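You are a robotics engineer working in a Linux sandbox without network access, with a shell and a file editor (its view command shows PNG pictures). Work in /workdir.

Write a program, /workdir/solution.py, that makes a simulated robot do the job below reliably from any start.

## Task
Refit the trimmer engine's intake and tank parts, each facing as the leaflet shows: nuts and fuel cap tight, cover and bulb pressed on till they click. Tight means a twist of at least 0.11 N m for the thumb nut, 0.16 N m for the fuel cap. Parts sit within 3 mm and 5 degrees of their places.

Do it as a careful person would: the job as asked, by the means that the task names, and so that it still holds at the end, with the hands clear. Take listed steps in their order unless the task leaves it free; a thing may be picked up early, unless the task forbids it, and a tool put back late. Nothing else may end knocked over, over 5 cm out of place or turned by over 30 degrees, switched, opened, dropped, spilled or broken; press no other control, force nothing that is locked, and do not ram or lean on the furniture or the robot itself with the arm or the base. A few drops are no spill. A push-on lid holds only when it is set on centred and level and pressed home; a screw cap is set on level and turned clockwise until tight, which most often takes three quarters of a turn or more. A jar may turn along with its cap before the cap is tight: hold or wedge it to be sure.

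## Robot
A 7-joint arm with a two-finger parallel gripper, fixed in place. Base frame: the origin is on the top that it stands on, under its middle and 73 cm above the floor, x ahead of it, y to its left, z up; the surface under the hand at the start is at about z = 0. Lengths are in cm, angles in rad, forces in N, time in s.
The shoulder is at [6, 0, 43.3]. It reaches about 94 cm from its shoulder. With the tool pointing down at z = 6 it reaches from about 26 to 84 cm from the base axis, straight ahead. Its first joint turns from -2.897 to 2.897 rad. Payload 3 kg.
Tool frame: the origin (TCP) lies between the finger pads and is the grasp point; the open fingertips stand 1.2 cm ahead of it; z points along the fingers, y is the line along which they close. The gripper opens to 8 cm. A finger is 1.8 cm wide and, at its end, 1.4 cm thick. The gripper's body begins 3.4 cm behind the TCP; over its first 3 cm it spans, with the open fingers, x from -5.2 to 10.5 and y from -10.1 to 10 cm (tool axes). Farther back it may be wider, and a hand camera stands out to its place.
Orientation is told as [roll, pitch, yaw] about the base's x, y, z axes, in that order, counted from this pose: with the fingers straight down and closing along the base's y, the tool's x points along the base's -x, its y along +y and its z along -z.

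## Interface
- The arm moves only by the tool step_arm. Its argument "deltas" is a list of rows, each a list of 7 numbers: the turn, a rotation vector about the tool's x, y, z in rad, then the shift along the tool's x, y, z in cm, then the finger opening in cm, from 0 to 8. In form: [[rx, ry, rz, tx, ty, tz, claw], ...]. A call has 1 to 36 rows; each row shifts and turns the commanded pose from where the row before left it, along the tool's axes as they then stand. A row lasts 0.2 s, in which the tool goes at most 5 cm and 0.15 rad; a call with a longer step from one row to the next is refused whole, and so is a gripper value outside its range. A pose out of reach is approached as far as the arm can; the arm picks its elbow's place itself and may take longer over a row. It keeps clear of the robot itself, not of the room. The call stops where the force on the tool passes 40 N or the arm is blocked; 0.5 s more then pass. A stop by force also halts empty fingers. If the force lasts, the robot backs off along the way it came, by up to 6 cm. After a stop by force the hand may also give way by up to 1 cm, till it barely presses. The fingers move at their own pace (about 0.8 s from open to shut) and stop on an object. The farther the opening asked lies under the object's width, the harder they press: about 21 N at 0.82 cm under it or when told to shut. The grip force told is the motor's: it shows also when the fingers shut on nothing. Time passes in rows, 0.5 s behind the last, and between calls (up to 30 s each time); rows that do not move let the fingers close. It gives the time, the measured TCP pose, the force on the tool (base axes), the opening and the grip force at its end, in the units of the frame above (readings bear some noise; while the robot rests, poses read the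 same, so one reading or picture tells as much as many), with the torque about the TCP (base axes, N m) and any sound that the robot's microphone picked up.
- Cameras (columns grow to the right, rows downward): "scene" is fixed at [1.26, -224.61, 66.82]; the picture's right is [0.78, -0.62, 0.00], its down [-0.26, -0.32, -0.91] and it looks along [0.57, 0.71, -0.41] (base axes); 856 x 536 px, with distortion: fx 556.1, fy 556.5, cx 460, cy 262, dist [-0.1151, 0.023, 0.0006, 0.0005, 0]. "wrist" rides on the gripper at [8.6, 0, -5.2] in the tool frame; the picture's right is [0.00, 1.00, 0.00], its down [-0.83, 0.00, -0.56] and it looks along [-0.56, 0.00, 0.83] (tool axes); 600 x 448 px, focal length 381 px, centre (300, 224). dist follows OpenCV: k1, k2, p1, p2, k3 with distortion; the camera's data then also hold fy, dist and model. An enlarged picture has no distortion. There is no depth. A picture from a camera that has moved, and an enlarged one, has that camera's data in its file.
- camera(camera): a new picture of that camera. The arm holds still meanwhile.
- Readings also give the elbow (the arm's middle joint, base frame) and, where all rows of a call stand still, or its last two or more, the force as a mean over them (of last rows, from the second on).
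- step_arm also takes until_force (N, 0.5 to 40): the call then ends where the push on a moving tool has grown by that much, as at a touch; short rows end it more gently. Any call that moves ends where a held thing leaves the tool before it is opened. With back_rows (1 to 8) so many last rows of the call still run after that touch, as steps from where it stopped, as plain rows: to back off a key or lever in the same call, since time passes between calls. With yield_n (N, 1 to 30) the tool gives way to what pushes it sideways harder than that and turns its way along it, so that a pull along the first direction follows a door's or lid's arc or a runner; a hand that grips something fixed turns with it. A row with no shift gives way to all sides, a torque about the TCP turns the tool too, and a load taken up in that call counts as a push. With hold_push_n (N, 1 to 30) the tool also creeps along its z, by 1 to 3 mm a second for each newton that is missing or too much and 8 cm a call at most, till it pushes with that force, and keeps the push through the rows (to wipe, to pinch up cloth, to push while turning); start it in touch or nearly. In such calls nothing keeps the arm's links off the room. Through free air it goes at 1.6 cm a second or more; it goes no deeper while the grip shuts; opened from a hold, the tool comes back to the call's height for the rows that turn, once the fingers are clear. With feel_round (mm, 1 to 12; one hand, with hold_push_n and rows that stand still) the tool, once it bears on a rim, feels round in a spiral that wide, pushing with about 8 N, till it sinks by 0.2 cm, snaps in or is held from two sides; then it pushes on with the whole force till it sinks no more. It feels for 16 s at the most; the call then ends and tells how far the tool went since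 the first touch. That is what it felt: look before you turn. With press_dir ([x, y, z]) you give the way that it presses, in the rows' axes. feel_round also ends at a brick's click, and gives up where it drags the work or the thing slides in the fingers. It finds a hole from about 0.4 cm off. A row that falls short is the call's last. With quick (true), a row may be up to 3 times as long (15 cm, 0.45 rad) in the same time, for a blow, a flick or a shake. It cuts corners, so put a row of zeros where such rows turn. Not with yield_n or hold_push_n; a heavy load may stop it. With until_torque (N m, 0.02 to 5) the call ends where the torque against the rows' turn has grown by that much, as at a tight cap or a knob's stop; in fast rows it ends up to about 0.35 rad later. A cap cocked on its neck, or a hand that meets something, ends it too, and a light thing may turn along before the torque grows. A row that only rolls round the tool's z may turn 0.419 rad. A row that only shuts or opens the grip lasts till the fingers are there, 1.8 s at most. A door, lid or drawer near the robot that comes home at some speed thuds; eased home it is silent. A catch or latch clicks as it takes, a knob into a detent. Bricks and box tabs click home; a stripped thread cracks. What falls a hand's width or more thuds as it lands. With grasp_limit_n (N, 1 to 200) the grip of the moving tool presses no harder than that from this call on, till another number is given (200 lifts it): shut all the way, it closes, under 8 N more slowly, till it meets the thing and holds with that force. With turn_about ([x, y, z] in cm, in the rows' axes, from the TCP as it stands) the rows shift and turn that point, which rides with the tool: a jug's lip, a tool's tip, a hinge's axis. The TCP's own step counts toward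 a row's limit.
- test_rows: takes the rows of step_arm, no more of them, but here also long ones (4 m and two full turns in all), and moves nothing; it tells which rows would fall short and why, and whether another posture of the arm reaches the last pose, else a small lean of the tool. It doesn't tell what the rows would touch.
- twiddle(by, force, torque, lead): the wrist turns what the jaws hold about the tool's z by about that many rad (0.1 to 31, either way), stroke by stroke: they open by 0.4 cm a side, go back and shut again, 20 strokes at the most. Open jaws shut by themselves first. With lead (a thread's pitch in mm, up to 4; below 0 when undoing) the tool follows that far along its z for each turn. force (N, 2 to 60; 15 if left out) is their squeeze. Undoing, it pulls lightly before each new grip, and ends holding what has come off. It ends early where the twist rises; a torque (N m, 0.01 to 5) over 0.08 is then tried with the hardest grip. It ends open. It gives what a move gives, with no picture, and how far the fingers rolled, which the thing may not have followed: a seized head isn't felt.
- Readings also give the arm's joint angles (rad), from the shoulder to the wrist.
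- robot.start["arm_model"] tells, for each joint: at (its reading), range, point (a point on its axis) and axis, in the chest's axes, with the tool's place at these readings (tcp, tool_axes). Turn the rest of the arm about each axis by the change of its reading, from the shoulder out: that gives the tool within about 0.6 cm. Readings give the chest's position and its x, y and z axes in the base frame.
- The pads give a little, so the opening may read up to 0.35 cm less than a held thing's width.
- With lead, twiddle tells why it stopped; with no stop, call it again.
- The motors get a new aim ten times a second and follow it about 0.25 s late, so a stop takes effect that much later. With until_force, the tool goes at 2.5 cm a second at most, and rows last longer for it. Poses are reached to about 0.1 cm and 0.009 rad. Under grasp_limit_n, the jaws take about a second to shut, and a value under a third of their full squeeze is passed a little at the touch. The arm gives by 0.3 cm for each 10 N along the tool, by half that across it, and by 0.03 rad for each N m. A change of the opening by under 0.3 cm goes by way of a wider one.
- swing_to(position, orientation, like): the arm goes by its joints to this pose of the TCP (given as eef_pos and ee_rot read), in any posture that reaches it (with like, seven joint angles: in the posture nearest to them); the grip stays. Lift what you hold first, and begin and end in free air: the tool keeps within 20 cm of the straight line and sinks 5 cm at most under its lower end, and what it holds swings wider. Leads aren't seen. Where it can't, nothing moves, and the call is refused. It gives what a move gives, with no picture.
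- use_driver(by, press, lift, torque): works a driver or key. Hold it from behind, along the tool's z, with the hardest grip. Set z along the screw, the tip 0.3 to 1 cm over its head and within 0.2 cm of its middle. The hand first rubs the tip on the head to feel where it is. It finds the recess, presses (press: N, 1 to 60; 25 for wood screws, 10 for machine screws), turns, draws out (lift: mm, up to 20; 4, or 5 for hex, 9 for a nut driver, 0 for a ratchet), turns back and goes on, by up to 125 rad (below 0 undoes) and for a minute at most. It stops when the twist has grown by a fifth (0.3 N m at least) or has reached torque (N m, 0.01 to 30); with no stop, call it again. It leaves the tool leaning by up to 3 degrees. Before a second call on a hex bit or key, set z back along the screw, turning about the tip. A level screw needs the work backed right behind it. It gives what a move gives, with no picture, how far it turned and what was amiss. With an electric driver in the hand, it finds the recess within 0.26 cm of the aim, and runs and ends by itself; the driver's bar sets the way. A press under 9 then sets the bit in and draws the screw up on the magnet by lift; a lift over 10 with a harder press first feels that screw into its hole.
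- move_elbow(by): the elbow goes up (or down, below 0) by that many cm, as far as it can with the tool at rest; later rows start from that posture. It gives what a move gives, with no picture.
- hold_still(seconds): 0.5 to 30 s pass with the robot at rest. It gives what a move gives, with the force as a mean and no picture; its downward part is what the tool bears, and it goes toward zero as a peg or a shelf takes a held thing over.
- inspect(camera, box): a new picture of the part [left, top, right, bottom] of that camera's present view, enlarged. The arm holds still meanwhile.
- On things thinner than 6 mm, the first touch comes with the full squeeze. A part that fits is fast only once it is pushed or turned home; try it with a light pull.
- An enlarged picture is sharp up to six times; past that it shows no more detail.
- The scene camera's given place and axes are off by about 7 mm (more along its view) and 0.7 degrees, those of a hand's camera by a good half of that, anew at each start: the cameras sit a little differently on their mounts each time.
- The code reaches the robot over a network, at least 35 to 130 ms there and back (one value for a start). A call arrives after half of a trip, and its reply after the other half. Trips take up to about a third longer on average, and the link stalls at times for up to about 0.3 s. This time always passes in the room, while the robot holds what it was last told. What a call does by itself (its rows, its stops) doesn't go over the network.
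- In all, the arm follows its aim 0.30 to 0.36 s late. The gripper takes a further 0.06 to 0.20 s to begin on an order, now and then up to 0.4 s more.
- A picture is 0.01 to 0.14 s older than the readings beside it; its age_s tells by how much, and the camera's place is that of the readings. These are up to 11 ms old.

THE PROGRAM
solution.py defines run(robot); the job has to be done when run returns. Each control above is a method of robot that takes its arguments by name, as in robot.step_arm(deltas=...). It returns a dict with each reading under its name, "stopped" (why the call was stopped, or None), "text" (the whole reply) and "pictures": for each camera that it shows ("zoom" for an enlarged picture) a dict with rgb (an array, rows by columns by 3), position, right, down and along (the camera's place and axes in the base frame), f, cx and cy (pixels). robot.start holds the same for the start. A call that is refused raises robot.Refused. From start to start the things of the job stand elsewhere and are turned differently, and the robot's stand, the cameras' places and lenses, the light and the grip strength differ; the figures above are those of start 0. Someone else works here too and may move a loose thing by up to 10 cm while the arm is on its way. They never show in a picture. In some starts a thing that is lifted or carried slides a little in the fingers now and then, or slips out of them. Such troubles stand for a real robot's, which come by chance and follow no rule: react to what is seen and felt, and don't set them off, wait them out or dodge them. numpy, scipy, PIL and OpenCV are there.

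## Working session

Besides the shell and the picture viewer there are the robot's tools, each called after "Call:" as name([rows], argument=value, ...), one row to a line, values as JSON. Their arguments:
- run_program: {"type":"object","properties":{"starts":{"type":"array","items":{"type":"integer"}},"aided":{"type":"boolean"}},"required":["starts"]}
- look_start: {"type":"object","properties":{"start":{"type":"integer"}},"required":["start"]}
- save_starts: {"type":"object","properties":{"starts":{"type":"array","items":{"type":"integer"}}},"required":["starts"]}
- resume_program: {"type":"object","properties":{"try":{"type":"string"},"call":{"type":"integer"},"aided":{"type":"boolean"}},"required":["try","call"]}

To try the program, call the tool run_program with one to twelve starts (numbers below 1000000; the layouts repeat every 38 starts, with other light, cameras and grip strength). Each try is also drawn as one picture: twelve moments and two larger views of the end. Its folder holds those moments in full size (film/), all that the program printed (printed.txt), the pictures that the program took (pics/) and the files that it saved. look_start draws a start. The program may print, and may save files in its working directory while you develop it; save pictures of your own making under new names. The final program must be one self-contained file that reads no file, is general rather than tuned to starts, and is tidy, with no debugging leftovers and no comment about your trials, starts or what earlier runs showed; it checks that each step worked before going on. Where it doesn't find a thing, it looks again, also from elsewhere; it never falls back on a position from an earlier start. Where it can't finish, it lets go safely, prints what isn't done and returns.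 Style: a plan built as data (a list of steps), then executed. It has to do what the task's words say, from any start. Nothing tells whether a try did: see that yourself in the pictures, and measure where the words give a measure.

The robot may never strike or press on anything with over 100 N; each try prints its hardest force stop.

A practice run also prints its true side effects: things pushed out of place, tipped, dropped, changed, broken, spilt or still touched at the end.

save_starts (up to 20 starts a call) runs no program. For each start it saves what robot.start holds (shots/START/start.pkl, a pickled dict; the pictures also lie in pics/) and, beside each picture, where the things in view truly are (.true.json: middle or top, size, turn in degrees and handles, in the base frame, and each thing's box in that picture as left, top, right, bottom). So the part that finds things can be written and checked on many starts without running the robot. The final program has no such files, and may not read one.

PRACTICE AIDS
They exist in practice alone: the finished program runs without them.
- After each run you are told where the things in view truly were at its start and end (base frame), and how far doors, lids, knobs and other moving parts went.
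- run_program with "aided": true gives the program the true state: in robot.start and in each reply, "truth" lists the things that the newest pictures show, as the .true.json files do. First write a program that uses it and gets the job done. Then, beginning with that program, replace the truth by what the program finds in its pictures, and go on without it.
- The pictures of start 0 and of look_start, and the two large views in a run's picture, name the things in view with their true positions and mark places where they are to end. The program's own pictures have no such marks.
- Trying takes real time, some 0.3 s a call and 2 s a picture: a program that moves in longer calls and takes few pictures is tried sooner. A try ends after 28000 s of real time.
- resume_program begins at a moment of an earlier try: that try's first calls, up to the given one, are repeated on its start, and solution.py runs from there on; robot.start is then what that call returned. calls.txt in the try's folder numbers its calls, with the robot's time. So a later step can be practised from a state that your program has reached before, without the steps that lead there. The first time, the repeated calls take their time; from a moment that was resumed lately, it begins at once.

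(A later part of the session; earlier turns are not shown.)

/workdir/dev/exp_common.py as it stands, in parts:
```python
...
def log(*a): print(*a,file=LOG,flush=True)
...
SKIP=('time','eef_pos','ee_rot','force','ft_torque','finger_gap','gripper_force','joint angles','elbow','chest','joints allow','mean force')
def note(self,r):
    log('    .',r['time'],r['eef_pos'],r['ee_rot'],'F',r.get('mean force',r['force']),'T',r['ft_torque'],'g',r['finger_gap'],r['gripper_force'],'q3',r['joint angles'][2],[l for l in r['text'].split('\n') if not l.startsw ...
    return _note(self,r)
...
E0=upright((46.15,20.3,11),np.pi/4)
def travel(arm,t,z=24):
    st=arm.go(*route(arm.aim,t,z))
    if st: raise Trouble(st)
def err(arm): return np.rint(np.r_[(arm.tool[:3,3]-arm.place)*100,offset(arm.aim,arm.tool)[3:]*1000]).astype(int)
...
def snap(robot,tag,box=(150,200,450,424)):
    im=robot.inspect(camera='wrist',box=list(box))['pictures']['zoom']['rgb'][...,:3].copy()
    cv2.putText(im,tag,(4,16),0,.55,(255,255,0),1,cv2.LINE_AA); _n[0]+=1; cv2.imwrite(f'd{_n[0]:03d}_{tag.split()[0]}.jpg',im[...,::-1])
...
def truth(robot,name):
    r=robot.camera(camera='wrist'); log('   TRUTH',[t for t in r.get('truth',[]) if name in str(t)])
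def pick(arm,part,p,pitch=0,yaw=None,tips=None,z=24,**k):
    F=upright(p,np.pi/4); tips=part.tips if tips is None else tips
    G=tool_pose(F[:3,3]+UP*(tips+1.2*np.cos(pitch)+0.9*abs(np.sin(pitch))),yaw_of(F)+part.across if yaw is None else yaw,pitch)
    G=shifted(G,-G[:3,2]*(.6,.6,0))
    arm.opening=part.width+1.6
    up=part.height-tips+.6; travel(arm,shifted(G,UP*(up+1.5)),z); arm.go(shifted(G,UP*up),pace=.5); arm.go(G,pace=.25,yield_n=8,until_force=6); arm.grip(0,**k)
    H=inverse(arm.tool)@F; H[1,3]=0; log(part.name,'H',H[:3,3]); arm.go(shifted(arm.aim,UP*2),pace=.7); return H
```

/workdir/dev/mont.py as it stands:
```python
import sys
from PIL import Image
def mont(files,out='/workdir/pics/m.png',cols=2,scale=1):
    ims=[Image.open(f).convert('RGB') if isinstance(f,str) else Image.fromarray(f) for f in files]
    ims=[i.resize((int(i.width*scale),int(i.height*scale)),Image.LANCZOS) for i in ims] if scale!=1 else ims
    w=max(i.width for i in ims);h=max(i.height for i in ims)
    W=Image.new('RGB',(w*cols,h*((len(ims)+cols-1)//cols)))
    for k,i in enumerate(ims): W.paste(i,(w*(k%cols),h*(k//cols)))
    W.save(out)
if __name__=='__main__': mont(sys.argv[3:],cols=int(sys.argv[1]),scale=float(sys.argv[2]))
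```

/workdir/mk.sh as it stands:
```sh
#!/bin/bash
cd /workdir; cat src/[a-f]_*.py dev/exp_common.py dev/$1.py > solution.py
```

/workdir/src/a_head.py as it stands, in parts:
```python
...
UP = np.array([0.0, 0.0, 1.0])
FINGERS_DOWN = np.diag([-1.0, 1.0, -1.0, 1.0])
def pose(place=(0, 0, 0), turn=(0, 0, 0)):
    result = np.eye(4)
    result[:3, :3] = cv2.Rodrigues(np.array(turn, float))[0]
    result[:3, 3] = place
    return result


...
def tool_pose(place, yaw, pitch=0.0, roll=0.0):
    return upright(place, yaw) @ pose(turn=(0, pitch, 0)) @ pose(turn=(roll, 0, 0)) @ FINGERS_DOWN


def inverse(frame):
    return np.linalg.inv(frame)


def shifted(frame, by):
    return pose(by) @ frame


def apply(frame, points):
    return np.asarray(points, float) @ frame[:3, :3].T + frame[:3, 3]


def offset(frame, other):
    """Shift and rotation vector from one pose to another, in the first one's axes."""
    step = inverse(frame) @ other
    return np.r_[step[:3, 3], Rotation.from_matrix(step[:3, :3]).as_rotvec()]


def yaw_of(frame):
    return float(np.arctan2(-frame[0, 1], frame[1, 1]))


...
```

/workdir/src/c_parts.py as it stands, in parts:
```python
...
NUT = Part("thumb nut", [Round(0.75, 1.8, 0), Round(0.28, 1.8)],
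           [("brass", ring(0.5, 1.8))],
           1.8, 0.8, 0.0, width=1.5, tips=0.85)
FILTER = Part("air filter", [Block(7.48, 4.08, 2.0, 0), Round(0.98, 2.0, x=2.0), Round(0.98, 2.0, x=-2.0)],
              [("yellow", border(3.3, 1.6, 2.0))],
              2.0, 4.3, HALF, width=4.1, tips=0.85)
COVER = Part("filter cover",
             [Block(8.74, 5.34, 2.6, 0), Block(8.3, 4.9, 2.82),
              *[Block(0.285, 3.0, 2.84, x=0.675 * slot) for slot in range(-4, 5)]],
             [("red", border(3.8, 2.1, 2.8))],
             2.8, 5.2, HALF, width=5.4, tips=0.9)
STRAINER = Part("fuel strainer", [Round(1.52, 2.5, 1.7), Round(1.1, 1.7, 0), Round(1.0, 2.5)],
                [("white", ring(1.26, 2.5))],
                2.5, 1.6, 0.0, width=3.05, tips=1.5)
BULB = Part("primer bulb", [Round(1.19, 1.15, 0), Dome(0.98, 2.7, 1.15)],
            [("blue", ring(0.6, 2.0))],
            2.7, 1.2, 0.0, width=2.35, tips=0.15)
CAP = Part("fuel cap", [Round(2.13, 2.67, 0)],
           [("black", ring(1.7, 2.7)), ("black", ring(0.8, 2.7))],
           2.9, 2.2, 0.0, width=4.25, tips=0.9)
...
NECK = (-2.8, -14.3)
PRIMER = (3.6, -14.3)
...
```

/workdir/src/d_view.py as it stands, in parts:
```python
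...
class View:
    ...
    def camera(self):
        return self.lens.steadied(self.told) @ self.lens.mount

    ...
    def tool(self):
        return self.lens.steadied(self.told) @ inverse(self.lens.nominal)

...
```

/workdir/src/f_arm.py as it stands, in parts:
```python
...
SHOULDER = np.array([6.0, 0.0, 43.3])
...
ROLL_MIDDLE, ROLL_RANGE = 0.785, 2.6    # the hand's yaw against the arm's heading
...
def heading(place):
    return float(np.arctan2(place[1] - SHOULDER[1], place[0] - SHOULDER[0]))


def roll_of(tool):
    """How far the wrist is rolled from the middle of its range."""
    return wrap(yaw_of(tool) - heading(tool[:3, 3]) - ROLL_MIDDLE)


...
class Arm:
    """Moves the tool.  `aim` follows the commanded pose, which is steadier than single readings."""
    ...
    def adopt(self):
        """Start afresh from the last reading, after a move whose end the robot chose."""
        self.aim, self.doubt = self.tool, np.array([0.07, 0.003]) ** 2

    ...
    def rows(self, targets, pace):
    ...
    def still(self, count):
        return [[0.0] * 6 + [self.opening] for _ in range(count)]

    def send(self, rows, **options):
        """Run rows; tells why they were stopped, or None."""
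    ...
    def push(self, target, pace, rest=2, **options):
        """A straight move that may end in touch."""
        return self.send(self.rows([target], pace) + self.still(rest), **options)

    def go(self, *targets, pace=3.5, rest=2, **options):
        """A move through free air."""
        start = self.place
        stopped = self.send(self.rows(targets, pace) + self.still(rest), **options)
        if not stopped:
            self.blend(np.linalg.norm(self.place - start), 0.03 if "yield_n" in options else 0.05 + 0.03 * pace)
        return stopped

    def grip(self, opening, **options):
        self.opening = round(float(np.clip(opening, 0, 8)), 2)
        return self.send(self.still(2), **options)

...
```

```bash
cd /workdir && R=$(ls -d runs/* | tail -1); grep -v '^    \.' $R/log.txt | cut -c1-200; grep -o 'q3 [-0-9.]*' $R/log.txt | cut -c3- | tr '\n' ' '; grep "\['" $R/log.txt | cut -c1-400;  python3 dev/mont.py 3 1 $(ls $R/d*.jpg | tail -3)
```

```text
intake gasket H [-0.007  0.     0.64 ]
TRY 0 0 False [0.035 0.001 6.33 ] [0.3, 0.1, -0.5]
DOWN None [0.028 0.037 2.56 ] [ 0  5 -1 -4  0 -5] 0
[-5  7 -9 -3  0  3]
   TRUTH [{'name': 'intake gasket', 'centre': [46.2, 20.4, 11.1], 'size': [5.6, 3.2, 0.2], 'yaw': 45.0, 'tilt': 0, 'foot_top_z': [11.0, 11.2]}]
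spacer block H [-0.025  0.     1.83 ]
TRY 0 0 False [0.011 0.05  6.3  ] [0.0, -0.4, -0.5]
DOWN None [0.039 0.035 1.32 ] [-1  5 -5  2 -2 -4] 0.15
[-10  11  -2   2  -2  -4]
   TRUTH [{'name': 'spacer block', 'centre': [46.2, 20.4, 12.0], 'size': [5.6, 3.2, 1.6], 'yaw': 45.0, 'tilt': 0, 'foot_top_z': [11.2, 12.8]}]
carburettor H [0.011 0.    2.18 ]
TRY 0 0 False [0.029 0.028 6.33 ] [0.4, -0.2, -0.9]
DOWN stopped in row 6: the force on the tool changed by as much as was asked; the commanded pose now lies on the row's line, as far along as the tool got [0.024 0.021 1.76 ] [0 3 0 1 0 0] 1.75
[ 0 11 -1  1  0  0]
   TRUTH [{'name': 'carburettor', 'centre': [46.3, 20.2, 14.1], 'size': [5.4, 5.7, 2.8], 'yaw': 45.0, 'tilt': 0, 'foot_top_z': [12.7, 15.5]}]
choke plate H [0.009 0.    0.81 ]
TRY 0 0 False [ 0.05  -0.028  6.32 ] [-0.5, -0.1, -0.2]
DOWN stopped in row 16: the force on the tool changed by as much as was asked; the commanded pose now lies on the row's line, as far along as the tool got [0.078 0.    4.77 ] [5 6 0 0 0 0] 4.55
[ 6 -1 -4  0  0  0]
   TRUTH [{'name': 'choke plate', 'centre': [47.2, 21.3, 16.3], 'size': [8.4, 3.4, 1.5], 'yaw': 44.0, 'tilt': 0, 'foot_top_z': [15.5, 17.0]}]
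air box H [-0.293  0.     1.521]
TRY 0 0 False [0.021 0.019 6.28 ] [0.5, 0.0, -1.3]
DOWN stopped in row 15: the force on the tool changed by as much as was asked; the commanded pose now lies on the row's line, as far along as the tool got [ 0.05  -0.024  5.06 ] [6 2 0 0 0 0] 5.029999
[ 0  6 -7  0  0  0]
   TRUTH [{'name': 'air box', 'centre': [46.2, 20.3, 16.7], 'size': [8.8, 5.4, 1.4], 'yaw': 45.0, 'tilt': 0, 'foot_top_z': [16.0, 17.4]}]
 0.054  -0.222  -0.192  -0.183  -0.183  -0.199  -0.567  -0.543  -0.531  -0.504  -0.377  -0.379  -0.567  -0.272  -0.279  -0.29  -0.29  -0.281  -0.845  -0.798  -0.78  -0.745  -0.562  -0.534  -0.534  -0.794  -2.384  -2.435  -2.482  -2.482  -2.436  -2.1  -2.14  -2.164  -2.201  -2.377  -2.386  -2.388  -2.014  -2.545  -2.52  -2.543  -2.543  -2.498  -2.159  -2.19  -2.21  -2.243  -2.307  -2.307  -2.047  -2.464  -2.464  -2.51  -2.512  -2.456  -2.051  -2.079  -2.087  -2.108  -2.142  -2.14  -2.039 
```

View /workdir/pics/m.png

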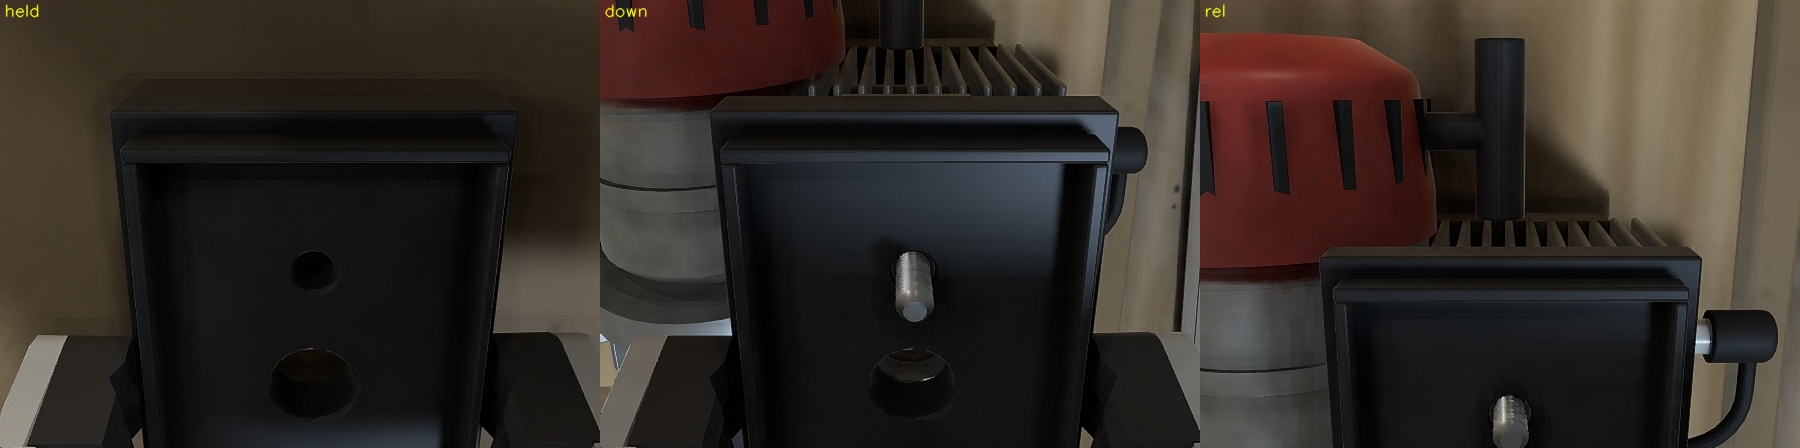

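```bash
cd /workdir && python3 - <<'EOF'
c=open('dev/exp_common.py').read()
c=c.replace("'q3',r['joint angles'][2],","'q',np.round(r['joint angles'],2).tolist(),'el',round(float(np.cross([np.cos(heading(r['eef_pos'])),np.sin(heading(r['eef_pos'])),0],np.array(r['elbow'])-SHOULDER)[2]),1),")
open('dev/exp_common.py','w').write(c)
EOF
cat > dev/exp6.py <<'EOF'
def run(robot):
    arm=Arm(robot)
    travel(arm,tool_pose((56,20,26),.5))
    def home():
        t=arm.aim; q=list(arm.reply['joint angles']); h=heading(arm.place)
        like=[h,.2,0,q[3],0,q[5],h-yaw_of(t)]
        arm.note(robot.swing_to(position=t[:3,3].round(2).tolist(),orientation=Rotation.from_matrix((t@FINGERS_DOWN)[:3,:3]).as_euler('xyz').round(3).tolist(),like=like)); log('swing',err(arm))
        for k in range(3): arm.send(arm.rows([shifted(arm.aim,UP*.3)],.15)+arm.still(2),yield_n=8); log(err(arm))
    arm.note(robot.move_elbow(by=10)); log('elbow',err(arm))
    home()
    for p,x in (((73.17,20.17,1.2),2),((77.4,24.4,1.2),-2)):
        H=pick(arm,NUT,p,0,yaw=np.pi/4); snap(robot,'held',(200,270,400,420))
        at=lambda a,y,h:E0@pose((x+a,y,h))@inverse(H)
        travel(arm,at(0,0,8.5)); arm.go(at(0,0,7.5),pace=.2)
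        arm.go(at(0,0,7.1),pace=.15,yield_n=8); snap(robot,'over',(200,230,400,380))
        st=arm.push(at(0,0,5.6),.06,until_force=4,yield_n=15)
        log('TRY',bool(st),apply(inverse(E0),(arm.tool@H)[:3,3]),arm.reply['force']); snap(robot,'down',(200,230,400,380))
        for k in range(3):
            arm.note(robot.twiddle(by=20,force=15,torque=.14,lead=1.0)); arm.adopt(); arm.opening=arm.gap
            log('TW',apply(inverse(E0),(arm.tool@H)[:3,3])); snap(robot,'tw',(200,230,400,380)); truth(robot,'nut')
            if arm.reply['stopped']: break
        arm.go(shifted(arm.aim,UP*3),pace=.5)
        arm.note(robot.move_elbow(by=10)); log('elbow',err(arm))
        break
EOF
./mk.sh exp6
```

```text
(no output)
```

Call:
resume_program(try="013_start6", call=82, aided=true)

```text
start 6: the program ran to its end; ended at 396 s after 29 calls; force stops 0; side effects: none; picture: runs/014_start6/film.png
truly, at the start (base frame, cm): intake gasket middle [38.0, -15.0, 3.1], turned 45.0 degrees; spacer block middle [37.5, 0.0, 2.0], turned 45.0 degrees; carburettor middle [29.2, -8.0, 2.6], turned 45.0 degrees; choke plate middle [44.2, -8.8, 3.8], turned 45.0 degrees; air box middle [25.5, 4.2, 1.9], turned 45.0 degrees; air filter middle [68.9, 30.8, 2.2], turned 45.0 degrees; fuel strainer middle [83.4, 30.4, 2.5], turned 45.0 degrees; thumb nut middle [73.2, 20.2, 2.1], turned 45.0 degrees; thumb nut middle [77.4, 24.4, 2.1], turned 45.0 degrees; filter cover middle [61.5, 38.9, 2.6], turned 45.0 degrees; fuel cap middle [77.8, 38.2, 2.7], turned 45.0 degrees; primer bulb middle [71.1, 44.9, 2.6], turned 45.0 degrees; leaflet middle [26.1, 30.8, 13.3], turned 50.0 degrees; trimmer engine middle [50.4, 16.8, 9.5], turned 45.0 degrees
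truly, at the end (base frame, cm): intake gasket middle [46.2, 20.4, 11.1], turned 45.0 degrees; spacer block middle [46.2, 20.4, 12.0], turned 45.0 degrees; carburettor middle [46.3, 20.2, 14.2], turned 45.0 degrees; choke plate middle [47.2, 21.3, 16.3], turned 44.0 degrees; air box middle [46.2, 20.3, 16.7], turned 45.0 degrees; air filter middle [68.9, 30.8, 2.2], turned 45.0 degrees; fuel strainer middle [83.4, 30.4, 2.5], turned 45.0 degrees; thumb nut middle [47.6, 21.7, 17.7], turned 44.0 degrees; filter cover middle [61.5, 38.9, 2.6], turned 45.0 degrees; fuel cap middle [77.8, 38.2, 2.7], turned 45.0 degrees; primer bulb middle [71.1, 44.9, 2.6], turned 45.0 degrees; trimmer engine middle [50.4, 16.8, 9.5], turned 45.0 degrees; brown work board middle [50.9, 15.6, 1.5], turned 45.0 degrees; leaflet middle [26.1, 30.8, 13.3], turned 50.0 degrees
```

```bash
cd /workdir && R=$(ls -d runs/* | tail -1); cat $R/log.txt | cut -c1-520;  python3 dev/mont.py 3 .8 $(ls $R/d*.jpg)
```

```text
    . 190.7 [46.3, 20.44, 20.95] [-0.002, 0.3, 0.784] F [0.2, -0.4, -0.6] T [0.01, 0.02, 0.01] g 6.61 0.0 q [2.52, -0.56, -2.04, 2.31, -0.7, 1.02, 0.22] el -14.1 ['taken']
    . 193.5 [55.97, 20.05, 25.95] [0.0, 0.001, 0.503] F [0.5, -0.07, 0.0] T [0.01, 0.02, 0.0] g 7.99 0.0 q [2.42, -0.52, -2.03, 2.22, -0.67, 0.8, 0.34] el -13.6 
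    . 195.1 [56.0, 20.06, 26.01] [0.0, 0.001, 0.503] F [-0.3, 0.0, 0.3] T [0.02, 0.02, -0.03] g 7.99 0.1 q [2.83, -0.3, -2.46, 2.25, -0.3, 0.68, 0.09] el -5.8 ['out of reach, approached as far as the arm can: row 1']
elbow [ 1  5  2  0  1 -1]
    . 200.0 [56.02, 20.02, 25.98] [0.002, -0.001, 0.502] F [-0.6, 0.7, 0.4] T [0.03, -0.02, -0.04] g 7.99 0.1 q [0.4, 0.23, -0.02, 2.26, 0.01, 0.65, -0.13] el 0.4 
swing [ 3  1 -1 -2 -1  0]
    . 201.8 [56.05, 20.01, 26.27] [0.002, -0.001, 0.502] F [0.14, 0.22, -0.09] T [-0.01, -0.03, 0.01] g 7.99 0.1 q [0.4, 0.22, -0.02, 2.26, 0.01, 0.66, -0.13] el 0.5 
[ 6  0 -2 -2 -1  0]
    . 203.5 [56.02, 20.01, 26.54] [0.002, -0.001, 0.502] F [0.13, -0.2, 0.18] T [0.01, 0.03, 0.01] g 7.99 0.2 q [0.4, 0.22, -0.02, 2.26, 0.01, 0.66, -0.13] el 0.5 
[ 3  0 -5 -2 -1  0]
    . 205.3 [56.01, 20.0, 26.91] [0.002, -0.001, 0.502] F [-0.18, -0.09, 0.11] T [0.01, 0.0, 0.0] g 7.99 0.1 q [0.4, 0.21, -0.02, 2.26, 0.01, 0.67, -0.13] el 0.1 
[ 2 -1  2 -2 -1  0]
    . 209.5 [73.27, 20.21, 6.37] [0.002, -0.003, 0.782] F [0.35, 0.1, -0.41] T [-0.02, 0.01, -0.03] g 3.06 0.1 q [0.28, 1.03, 0.01, 1.45, -0.02, 0.66, -0.48] el -0.0 
    . 211.4 [73.16, 20.13, 4.78] [0.002, -0.002, 0.789] F [-0.1, 0.3, -0.23] T [-0.02, -0.02, 0.01] g 3.06 0.1 q [0.28, 1.07, 0.02, 1.43, -0.02, 0.64, -0.49] el -0.3 
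    . 214.0 [73.19, 20.14, 3.22] [0.002, -0.002, 0.789] F [-0.1, 0.13, -0.19] T [0.0, -0.01, 0.01] g 3.06 0.1 q [0.28, 1.11, 0.02, 1.4, -0.02, 0.63, -0.49] el -0.3 
    . 215.4 [73.19, 20.14, 3.22] [0.002, -0.002, 0.789] F [0.09, -0.02, 0.24] T [0.01, 0.01, 0.01] g 1.45 44.0 q [0.28, 1.11, 0.02, 1.4, -0.02, 0.63, -0.49] el -0.3 
thumb nut H [-0.003  0.     2.02 ]
    . 217.1 [73.14, 20.13, 5.15] [0.002, -0.002, 0.789] F [0.03, -0.22, -0.36] T [0.02, 0.02, 0.01] g 1.45 44.0 q [0.28, 1.06, 0.02, 1.44, -0.02, 0.64, -0.49] el -0.2 
    . 221.8 [47.43, 21.7, 21.48] [-0.002, 0.002, 0.789] F [0.09, -0.3, -0.37] T [0.0, 0.02, 0.0] g 1.45 43.8 q [0.38, 0.18, 0.1, 2.51, -0.04, 0.46, -0.27] el -0.7 
    . 223.9 [47.57, 21.74, 20.58] [-0.002, 0.003, 0.789] F [0.12, 0.24, -0.12] T [0.0, 0.02, -0.02] g 1.45 44.1 q [0.38, 0.2, 0.1, 2.5, -0.05, 0.44, -0.27] el -0.8 
    . 225.7 [47.61, 21.71, 20.06] [-0.002, 0.003, 0.789] F [-0.15, 0.2, -0.28] T [0.0, -0.04, -0.01] g 1.45 44.1 q [0.38, 0.22, 0.1, 2.5, -0.05, 0.43, -0.27] el -0.6 
    . 229.2 [47.58, 21.69, 19.36] [0.0, 0.002, 0.789] F [-0.6, 0.5, 0.4] T [0.01, 0.01, 0.0] g 1.45 44.4 q [0.38, 0.24, 0.09, 2.5, -0.06, 0.41, -0.26] el -0.7 ["stopped in row 15: the force on the tool changed by as much as was asked; the commanded pose now lies on the row's line, as far along as the tool got"]
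TRY True [ 1.993 -0.028  6.34 ] [-0.6, 0.5, 0.4]
    . 297.6 [47.59, 21.73, 19.17] [-0.016, 0.012, -2.007] F [-0.01, -0.04, 0.27] T [0.01, -0.01, 0.0] g 2.48 0.1 q [1.32, 0.35, -0.76, 2.47, 0.59, 0.48, 2.06] el 8.1 ['fingers rolled: 18.5', 'strokes: 7']
TW [2.038 0.031 6.15 ]
   TRUTH [{'name': 'thumb nut', 'centre': [47.6, 21.7, 18.0], 'size': [1.6, 1.5, 1.8], 'yaw': 65.0, 'tilt': 0, 'foot_top_z': [17.1, 18.9]}]
    . 363.0 [47.58, 21.67, 18.96] [-0.011, 0.017, -2.013] F [0.01, 0.19, -0.11] T [-0.01, -0.02, -0.01] g 2.48 0.1 q [1.28, 0.35, -0.73, 2.48, 0.58, 0.46, 2.07] el 8.0 ['fingers rolled: 15.708', 'strokes: 6']
TW [ 2.002 -0.011  5.94 ]
   TRUTH [{'name': 'thumb nut', 'centre': [47.6, 21.7, 17.8], 'size': [1.6, 1.5, 1.8], 'yaw': -115.0, 'tilt': 0, 'foot_top_z': [16.9, 18.7]}]
    . 392.5 [47.58, 21.7, 18.92] [-0.002, 0.021, -1.747] F [0.22, 0.15, 0.22] T [-0.03, 0.01, -0.02] g 2.45 0.0 q [1.16, 0.31, -0.62, 2.48, 0.49, 0.43, 1.87] el 6.4 ['fingers rolled: 2.95', 'strokes: 3', 'stopped: the twist at the wrist rose to the torque asked for']
TW [2.031 0.005 5.9  ]
   TRUTH [{'name': 'thumb nut', 'centre': [47.6, 21.7, 17.7], 'size': [1.6, 1.5, 1.8], 'yaw': 44.0, 'tilt': 0, 'foot_top_z': [16.8, 18.6]}]
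    . 395.2 [47.56, 21.66, 21.97] [-0.002, 0.021, -1.747] F [0.09, 0.04, 0.21] T [0.0, -0.05, 0.02] g 2.45 0.0 q [1.23, 0.22, -0.71, 2.5, 0.35, 0.48, 1.97] el 5.0 
    . 396.2 [47.57, 21.66, 21.96] [-0.002, 0.021, -1.747] F [-0.4, 0.4, 0.2] T [0.03, -0.01, -0.02] g 2.45 0.1 q [1.23, 0.22, -0.71, 2.5, 0.35, 0.48, 1.97] el 5.0 ['out of reach, approached as far as the arm can: row 1']
elbow [ 0 -2  1  0  0  0]
```

View /workdir/pics/m.png

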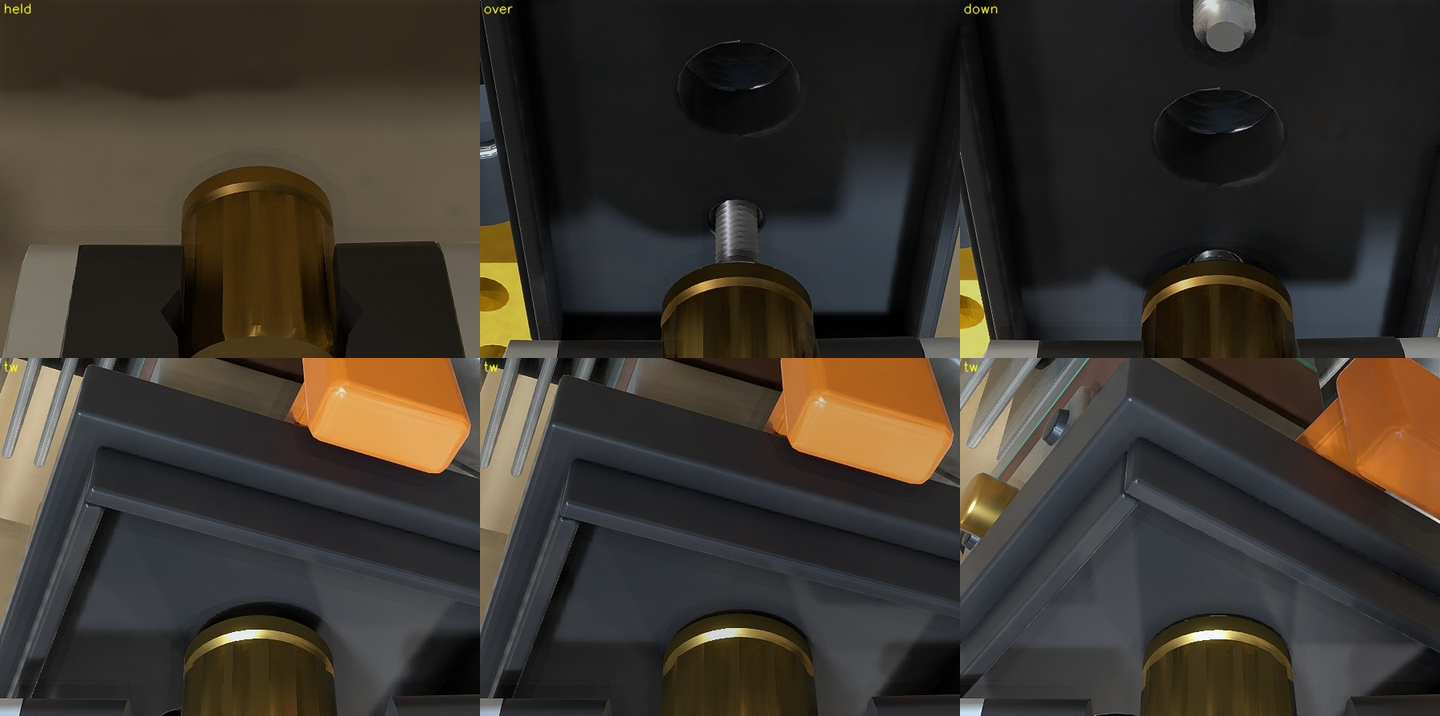

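```bash
cd /workdir && tail -3 runs/014_start6/calls.txt; head -2 runs/014_start6/calls.txt; cat >> dev/exp_common.py <<'EOF'
def home(arm):
    t=arm.aim; q=list(arm.reply['joint angles']); h=heading(arm.place)
    like=[h,.2,0,q[3],0,q[5],-(roll_of(t)+ROLL_MIDDLE)]
    arm.note(arm.robot.swing_to(position=t[:3,3].round(2).tolist(),orientation=Rotation.from_matrix((t@FINGERS_DOWN)[:3,:3]).as_euler('xyz').round(3).tolist(),like=like))
def tq(arm,n=3):
    return np.round([arm.robot.hold_still(seconds=1)['ft_torque'][2] for _ in range(n)],3).tolist()
EOF
cat > dev/exp7.py <<'EOF'
def run(robot):
    arm=Arm(robot); arm.opening=2.5
    T=tool_pose(apply(E0,(2,0,7.9)),1.5)
    arm.go(shifted(T,UP*3)); arm.go(T,pace=.2,yield_n=8); log(robot.hold_still(seconds=2)['text']); log(tq(arm,12)); arm.grip(0); log(tq(arm,12))
    Arm.note=_note
    for k in range(40):
        arm.send([[0,0,.02 if k<20 else .08,0,0,0,0]]+arm.still(2)); log(round(yaw_of(arm.aim),3),arm.reply['ee_rot'][2],arm.reply['ft_torque'][2],tq(arm),[l for l in arm.reply['text'].split('\n') if not l.startswith(SKIP)])
        if k%5==4: log([t['yaw'] for t in robot.camera(camera='wrist')['truth'] if 'nut' in t['name']])
EOF
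./mk.sh exp7
```

```text
109 392.6 s camera
110 395.2 s step_arm
111 396.2 s move_elbow
1 6.9 s step_arm
2 8.7 s step_arm
```

Call:
resume_program(try="014_start6", call=111, aided=true)

```text
start 6: the program ran to its end; ended at 692 s after 196 calls; force stops 0; side effects: engine nut1 is still touched; picture: runs/015_start6/film.png
truly, at the start (base frame, cm): intake gasket middle [38.0, -15.0, 3.1], turned 45.0 degrees; spacer block middle [37.5, 0.0, 2.0], turned 45.0 degrees; carburettor middle [29.2, -8.0, 2.6], turned 45.0 degrees; choke plate middle [44.2, -8.8, 3.8], turned 45.0 degrees; air box middle [25.5, 4.2, 1.9], turned 45.0 degrees; air filter middle [68.9, 30.8, 2.2], turned 45.0 degrees; fuel strainer middle [83.4, 30.4, 2.5], turned 45.0 degrees; thumb nut middle [73.2, 20.2, 2.1], turned 45.0 degrees; thumb nut middle [77.4, 24.4, 2.1], turned 45.0 degrees; filter cover middle [61.5, 38.9, 2.6], turned 45.0 degrees; fuel cap middle [77.8, 38.2, 2.7], turned 45.0 degrees; primer bulb middle [71.1, 44.9, 2.6], turned 45.0 degrees; leaflet middle [26.1, 30.8, 13.3], turned 50.0 degrees; trimmer engine middle [50.4, 16.8, 9.5], turned 45.0 degrees
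truly, at the end (base frame, cm): intake gasket middle [46.2, 20.4, 11.1], turned 45.0 degrees; spacer block middle [46.2, 20.4, 12.0], turned 45.0 degrees; carburettor middle [46.3, 20.2, 14.1], turned 45.0 degrees; choke plate middle [47.2, 21.3, 16.3], turned 44.0 degrees; air box middle [46.2, 20.4, 16.7], turned 44.0 degrees; air filter middle [68.9, 30.7, 2.2], turned 45.0 degrees; fuel strainer middle [83.4, 30.4, 2.5], turned 45.0 degrees; thumb nut middle [47.6, 21.7, 17.7], turned 9.0 degrees; thumb nut middle [77.4, 24.4, 2.1], turned 45.0 degrees; filter cover middle [61.5, 38.9, 2.6], turned 45.0 degrees; fuel cap middle [77.8, 38.2, 2.7], turned 45.0 degrees; primer bulb middle [71.1, 44.9, 2.6], turned 45.0 degrees; trimmer engine middle [50.4, 16.8, 9.5], turned 45.0 degrees; brown work board middle [50.9, 15.5, 1.5], turned 45.0 degrees; leaflet middle [26.1, 30.8, 13.3], turned 50.0 degrees
```

```bash
cd /workdir && R=$(ls -d runs/* | tail -1); cat $R/log.txt | cut -c1-250
```

```text
    . 396.2 [47.58, 21.68, 21.96] [-0.002, 0.021, -1.747] F [0.7, -0.7, 1.1] T [0.02, -0.04, 0.02] g 2.48 0.1 q [1.23, 0.22, -0.71, 2.5, 0.35, 0.48, 1.97] el 5.0 ['out of reach, approached as far as the arm can: row 1']
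    . 402.2 [47.54, 21.64, 21.85] [0.0, -0.005, 1.503] F [0.09, -0.29, -0.11] T [-0.03, -0.01, 0.04] g 2.48 0.0 q [0.76, 0.17, -0.27, 2.51, 0.11, 0.47, -1.1] el 1.6 
    . 406.4 [47.58, 21.67, 18.81] [-0.004, 0.0, 1.496] F [-0.11, -0.08, -0.04] T [0.01, 0.02, 0.02] g 2.48 0.1 q [0.74, 0.26, -0.24, 2.5, 0.16, 0.39, -1.13] el 2.1 
time: 408.9
eef_pos: [47.58, 21.67, 18.81]
ee_rot: [-0.004, 0.0, 1.496]
force: [0.1, -0.5, 0.2]
mean force: [0.02, 0.01, 0.25]
ft_torque: [-0.05, -0.02, 0.03]
finger_gap: 2.48
gripper_force: 0.1
joint angles: [0.744, 0.258, -0.239, 2.501, 0.155, 0.391, -1.127]
elbow: [19.16, 9.25, 71.78]
chest position: [0.02, -0.0, 43.3]
chest axes: [[1.0, 0.0, 0.0], [0.0, 1.0, 0.0], [0.0, 0.0, 1.0]]
[-0.02, 0.01, 0.0, 0.02, 0.01, 0.02, 0.01, -0.02, -0.02, -0.03, -0.01, 0.01]
    . 429.1 [47.58, 21.67, 18.81] [-0.004, -0.002, 1.496] F [-0.03, 0.19, 0.03] T [0.08, -0.06, -0.08] g 1.43 44.3 q [0.74, 0.26, -0.24, 2.5, 0.16, 0.39, -1.13] el 2.1 
[0.0, -0.02, -0.01, -0.01, -0.02, -0.03, 0.0, -0.04, -0.03, -0.01, -0.04, -0.03]
1.478 1.479 0.04 [0.0, 0.02, -0.01] []
1.458 1.461 0.1 [0.02, 0.0, 0.05] []
1.438 1.44 0.04 [0.05, 0.0, 0.03] []
1.418 1.422 0.03 [0.02, -0.02, 0.0] []
1.398 1.401 -0.01 [-0.01, 0.03, 0.02] []
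[43.0]
1.378 1.382 0.05 [0.02, 0.03, 0.01] []
1.358 1.362 0.1 [0.06, 0.04, -0.02] []
1.338 1.341 0.15 [0.04, 0.0, 0.07] []
1.318 1.321 0.11 [0.07, 0.09, 0.0] []
1.298 1.3 0.1 [-0.02, 0.04, 0.02] []
[38.0]
1.278 1.281 0.09 [0.0, 0.01, 0.05] []
1.258 1.262 0.09 [0.03, 0.03, 0.06] []
1.238 1.243 0.18 [0.09, 0.02, 0.09] []
1.218 1.224 0.17 [0.09, 0.01, 0.05] []
1.198 1.203 0.12 [0.07, 0.01, 0.0] []
[33.0]
1.178 1.176 0.1 [0.05, 0.08, 0.01] []
1.158 1.161 0.13 [0.03, 0.08, 0.06] []
1.138 1.143 0.12 [0.09, 0.02, 0.05] []
1.118 1.119 0.17 [0.02, 0.09, 0.04] []
1.098 1.102 0.08 [0.05, 0.07, 0.09] []
[28.0, 45.0]
1.018 1.019 0.07 [0.05, 0.16, 0.06] []
0.938 0.941 0.19 [0.06, 0.04, -0.01] []
0.858 0.864 0.29 [0.1, 0.11, 0.07] []
0.778 0.785 0.24 [0.12, 0.06, 0.08] []
0.698 0.705 0.19 [0.04, 0.05, 0.09] []
[12.0, 45.0]
0.618 0.623 0.18 [0.08, 0.11, 0.11] []
0.538 0.538 0.13 [0.0, 0.08, 0.04] []
0.458 0.457 0.16 [0.02, -0.01, -0.04] []
0.378 0.377 0.08 [-0.02, -0.02, -0.03] []
0.298 0.295 0.05 [-0.05, 0.0, -0.01] []
[11.0]
0.218 0.22 0.09 [0.07, -0.04, 0.06] []
0.138 0.141 0.2 [0.16, 0.03, 0.05] []
0.058 0.06 0.27 [0.13, 0.12, 0.1] []
-0.022 -0.017 0.17 [0.19, 0.09, -0.02] []
-0.102 -0.103 0.14 [0.07, 0.09, 0.05] []
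[9.0]
-0.182 -0.181 0.19 [0.05, -0.01, -0.05] []
-0.262 -0.26 0.05 [0.01, -0.1, -0.07] []
-0.342 -0.344 0.04 [-0.03, -0.04, -0.03] []
-0.422 -0.424 -0.02 [-0.02, 0.0, -0.1] []
-0.502 -0.501 0.11 [0.1, 0.12, 0.14] []
[9.0, 45.0]
```

```bash
cd /workdir && cat > dev/exp7.py <<'EOF'
def run(robot):
    arm=Arm(robot); arm.opening=2.5
    T=tool_pose(apply(E0,(2,0,7.9)),1.5)
    arm.go(shifted(T,UP*3)); arm.go(T,pace=.2,yield_n=8); arm.grip(0)
    yaw=lambda: log([t['yaw'] for t in robot.camera(camera='wrist')['truth'] if 'nut' in t['name']])
    yaw()
    for t in (.08,.11,.11,.14,.14):
        arm.send([[0,0,.02,0,0,0,0]]*30,until_torque=t); log(t); yaw()
    for t in (.16,.18,.2,.24,.3,.4):
        arm.note(robot.twiddle(by=1.5,force=15,torque=t,lead=.8)); arm.adopt(); arm.opening=arm.gap; log(t); yaw()
EOF
./mk.sh exp7
```

```text
(no output)
```

Call:
resume_program(try="014_start6", call=111, aided=true)

```text
start 6: the program ran to its end; ended at 510 s after 26 calls; force stops 0; side effects: none; picture: runs/016_start6/film.png
truly, at the start (base frame, cm): intake gasket middle [38.0, -15.0, 3.1], turned 45.0 degrees; spacer block middle [37.5, 0.0, 2.0], turned 45.0 degrees; carburettor middle [29.2, -8.0, 2.6], turned 45.0 degrees; choke plate middle [44.2, -8.8, 3.8], turned 45.0 degrees; air box middle [25.5, 4.2, 1.9], turned 45.0 degrees; air filter middle [68.9, 30.8, 2.2], turned 45.0 degrees; fuel strainer middle [83.4, 30.4, 2.5], turned 45.0 degrees; thumb nut middle [73.2, 20.2, 2.1], turned 45.0 degrees; thumb nut middle [77.4, 24.4, 2.1], turned 45.0 degrees; filter cover middle [61.5, 38.9, 2.6], turned 45.0 degrees; fuel cap middle [77.8, 38.2, 2.7], turned 45.0 degrees; primer bulb middle [71.1, 44.9, 2.6], turned 45.0 degrees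; leaflet middle [26.1, 30.8, 13.3], turned 50.0 degrees; trimmer engine middle [50.4, 16.8, 9.5], turned 45.0 degrees
truly, at the end (base frame, cm): intake gasket middle [46.2, 20.4, 11.1], turned 45.0 degrees; spacer block middle [46.1, 20.4, 12.0], turned 45.0 degrees; carburettor middle [46.3, 20.2, 14.1], turned 45.0 degrees; choke plate middle [47.2, 21.3, 16.3], turned 44.0 degrees; air box middle [46.1, 20.3, 16.7], turned 44.0 degrees; air filter middle [68.9, 30.8, 2.2], turned 45.0 degrees; fuel strainer middle [83.4, 30.4, 2.5], turned 45.0 degrees; thumb nut middle [47.6, 21.7, 17.7], turned 35.0 degrees; filter cover middle [61.5, 38.9, 2.6], turned 45.0 degrees; fuel cap middle [77.8, 38.2, 2.7], turned 45.0 degrees; primer bulb middle [71.1, 44.9, 2.6], turned 45.0 degrees; trimmer engine middle [50.4, 16.8, 9.5], turned 45.0 degrees; brown work board middle [50.9, 15.5, 1.5], turned 45.0 degrees; leaflet middle [26.1, 30.8, 13.3], turned 50.0 degrees
```

```bash
cd /workdir && R=$(ls -d runs/* | tail -1); cat > lg.sh <<'EOF'
#!/bin/bash
# compact log
R=${2:-$(ls -d /workdir/runs/* | tail -1)}
sed -E 's/ q \[[^]]*\]//; s/; the commanded pose[^"'"'"']*(.s line, as far along as the tool got)?//; s/the force on the tool changed by as much as was asked/FORCE/; s/, /,/g' $R/log.txt | cut -c1-${1:-260}
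EOF
chmod +x lg.sh; ./lg.sh 330
```

```text
    . 396.2 [47.58,21.68,21.96] [-0.002,0.021,-1.747] F [0.7,-0.7,1.1] T [0.02,-0.04,0.02] g 2.48 0.1 el 5.0 ['out of reach,approached as far as the arm can: row 1']
    . 402.2 [47.54,21.64,21.85] [0.0,-0.005,1.503] F [0.09,-0.29,-0.11] T [-0.03,-0.01,0.04] g 2.48 0.0 el 1.6 
    . 406.4 [47.58,21.67,18.81] [-0.004,0.0,1.496] F [-0.11,-0.08,-0.04] T [0.01,0.02,0.02] g 2.48 0.1 el 2.1 
    . 407.7 [47.58,21.66,18.81] [-0.004,-0.002,1.496] F [0.05,0.04,0.5] T [0.03,-0.07,-0.02] g 1.46 44.5 el 2.1 
[44.0]
    . 409.1 [47.58,21.69,18.81] [-0.003,-0.002,1.457] F [1.4,0.6,0.2] T [0.06,-0.06,-0.13] g 1.47 43.9 el 2.5 ['stopped in row 4: the torque grew by the amount asked']
0.08
[44.0]
    . 410.3 [47.58,21.69,18.81] [-0.004,-0.002,1.445] F [0.8,0.0,0.5] T [0.06,-0.05,-0.1] g 1.47 44.6 el 2.5 ['stopped in row 3: the torque grew by the amount asked']
0.11
[45.0]
    . 411.4 [47.58,21.69,18.81] [-0.004,-0.002,1.431] F [-0.8,-0.2,1.1] T [0.01,0.02,-0.12] g 1.46 44.3 el 2.5 ['stopped in row 3: the torque grew by the amount asked']
0.11
[44.0]
    . 412.6 [47.58,21.69,18.81] [-0.003,-0.001,1.419] F [0.6,0.1,-0.5] T [0.01,0.01,-0.13] g 1.46 43.6 el 2.5 ['stopped in row 3: the torque grew by the amount asked']
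0.14
[44.0]
    . 413.8 [47.58,21.69,18.81] [-0.003,-0.002,1.403] F [0.4,-0.5,0.8] T [0.04,0.08,-0.1] g 1.46 44.0 el 2.5 ['stopped in row 3: the torque grew by the amount asked']
0.14
[43.0]
    . 422.4 [47.63,21.69,18.81] [-0.002,-0.004,-0.084] F [0.1,0.49,-0.14] T [0.02,-0.02,0.01] g 2.49 0.0 el 2.1 ['fingers rolled: 1.501','strokes: 2']
0.16
[37.0,45.0]
    . 431.1 [47.59,21.56,18.78] [0.004,0.004,-1.585] F [-0.06,0.09,0.17] T [-0.02,0.01,0.01] g 2.53 0.1 el 3.5 ['fingers rolled: 1.501','strokes: 2']
0.18
[37.0]
    . 454.4 [47.57,21.71,18.8] [0.003,0.0,-0.989] F [-0.1,0.28,0.13] T [0.02,0.0,-0.05] g 2.53 0.0 el 2.3 ['fingers rolled: 1.501','strokes: 2']
0.2
[37.0]
    . 470.9 [47.57,21.73,18.8] [0.0,0.002,-1.438] F [0.15,-0.01,0.15] T [-0.02,0.01,0.03] g 2.53 0.0 el 6.8 ['fingers rolled: 1.501','strokes: 2']
0.24
[36.0]
    . 487.2 [47.57,21.7,18.79] [0.0,0.0,-1.889] F [0.06,0.01,-0.01] T [-0.01,-0.02,0.0] g 2.49 0.0 el 6.6 ['fingers rolled: 1.501','strokes: 2']
0.3
[36.0]
    . 509.5 [47.57,21.67,18.75] [0.0,0.0,-1.293] F [-0.14,-0.1,0.27] T [0.03,-0.02,-0.03] g 2.49 0.0 el 4.8 ['fingers rolled: 1.501','strokes: 2']
0.4
[35.0]
```

```bash
cd /workdir && cat > dev/exp8.py <<'EOF'
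def run(robot):
    arm=Arm(robot); arm.opening=2.5
    def lower(H,S,start,end,f=4):
        at=lambda h:S@pose((0,0,h))@inverse(H)
        travel(arm,at(start+1.2)); arm.go(at(start+.4),pace=.2); arm.go(at(start),pace=.15,yield_n=8); snap(robot,'over',(130,190,470,444))
        st=arm.push(at(end),.08,until_force=f,yield_n=4)
        log('DOWN',bool(st),offset(S,arm.tool@H)); snap(robot,'down',(130,190,470,444))
    def away(part):
        arm.grip(part.width+1.2); arm.go(shifted(arm.aim,UP*4),pace=.7); snap(robot,'rel',(130,100,470,354)); truth(robot,part.name)
    travel(arm,tool_pose((56,20,26),.5)); home(arm)
    H=pick(arm,NUT,(77.4,24.4,1.2),0,yaw=np.pi/4)
    S=E0@pose((-2,0,5.85)); lower(H,S,1.25,0)
    for k in range(3):
        arm.note(robot.twiddle(by=31,force=15,torque=.18,lead=.8)); arm.adopt(); arm.opening=arm.gap
        log('TW',apply(inverse(E0),(arm.tool@H)[:3,3]))
        if arm.reply['stopped']: break
    away(NUT); travel(arm,tool_pose((56,20,26),.5)); home(arm)
    H=pick(arm,FILTER,(68.92,30.78,1.2)); S=E0@pose((0,0,5.85)); lower(H,S,2.1,-.3); away(FILTER)
    H=pick(arm,COVER,(61.49,38.88,1.2)); lower(H,S,2.3,-.4)
    for f in (10,15,20,25,30):
        arm.push(shifted(arm.aim,-UP*1.5),.06,until_force=f); log('PRESS',f,offset(S,arm.tool@H))
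        if 'click' in arm.reply['text']: break
    snap(robot,'pressed',(130,190,470,444)); away(COVER)
    H=pick(arm,STRAINER,(83.4,30.43,1.2),-.42,yaw=.38,tips=1.3); snap(robot,'held',(130,190,470,444))
    S=E0@pose((*NECK,.22-1.7)); lower(H,S,2.1,-.3); away(STRAINER)
    H=pick(arm,BULB,(71.07,44.94,1.2),-.15,yaw=.6); snap(robot,'held',(130,190,470,444))
    S=E0@pose((*PRIMER,-.98)); lower(H,S,1.2,-.3)
    for f in (10,15,20,25,30):
        arm.push(shifted(arm.aim,-UP*1.5),.06,until_force=f); log('PRESS',f,offset(S,arm.tool@H))
        if 'click' in arm.reply['text']: break
    snap(robot,'pressed',(130,190,470,444)); away(BULB)
    H=pick(arm,CAP,(77.82,38.23,1.2),-.3,yaw=.5); snap(robot,'held',(130,190,470,444))
    S=E0@pose((*NECK,0)); lower(H,S,1.5,-2); away(CAP)
EOF
./mk.sh exp8
```

```text
(no output)
```

Call:
resume_program(try="014_start6", call=111, aided=true)

```text
start 6: the program ran to its end; ended at 814 s after 112 calls; force stops 0; side effects: none; picture: runs/017_start6/film.png
truly, at the start (base frame, cm): intake gasket middle [38.0, -15.0, 3.1], turned 45.0 degrees; spacer block middle [37.5, 0.0, 2.0], turned 45.0 degrees; carburettor middle [29.2, -8.0, 2.6], turned 45.0 degrees; choke plate middle [44.2, -8.8, 3.8], turned 45.0 degrees; air box middle [25.5, 4.2, 1.9], turned 45.0 degrees; air filter middle [68.9, 30.8, 2.2], turned 45.0 degrees; fuel strainer middle [83.4, 30.4, 2.5], turned 45.0 degrees; thumb nut middle [73.2, 20.2, 2.1], turned 45.0 degrees; thumb nut middle [77.4, 24.4, 2.1], turned 45.0 degrees; filter cover middle [61.5, 38.9, 2.6], turned 45.0 degrees; fuel cap middle [77.8, 38.2, 2.7], turned 45.0 degrees; primer bulb middle [71.1, 44.9, 2.6], turned 45.0 degrees; leaflet middle [26.1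, 30.8, 13.3], turned 50.0 degrees; trimmer engine middle [50.4, 16.8, 9.5], turned 45.0 degrees
truly, at the end (base frame, cm): spacer block middle [46.1, 20.4, 12.0], turned 45.0 degrees; carburettor middle [46.3, 20.2, 14.1], turned 45.0 degrees; air box middle [46.2, 20.3, 16.7], turned 44.0 degrees; filter cover middle [46.2, 20.3, 18.3], turned 44.0 degrees; fuel cap middle [54.2, 8.2, 11.7], turned 45.0 degrees; primer bulb middle [58.8, 12.7, 11.4], turned 42.0 degrees; trimmer engine middle [50.3, 16.8, 9.5], turned 45.0 degrees; brown work board middle [50.9, 15.6, 1.5], turned 45.0 degrees; leaflet middle [26.1, 30.8, 13.3], turned 50.0 degrees
```

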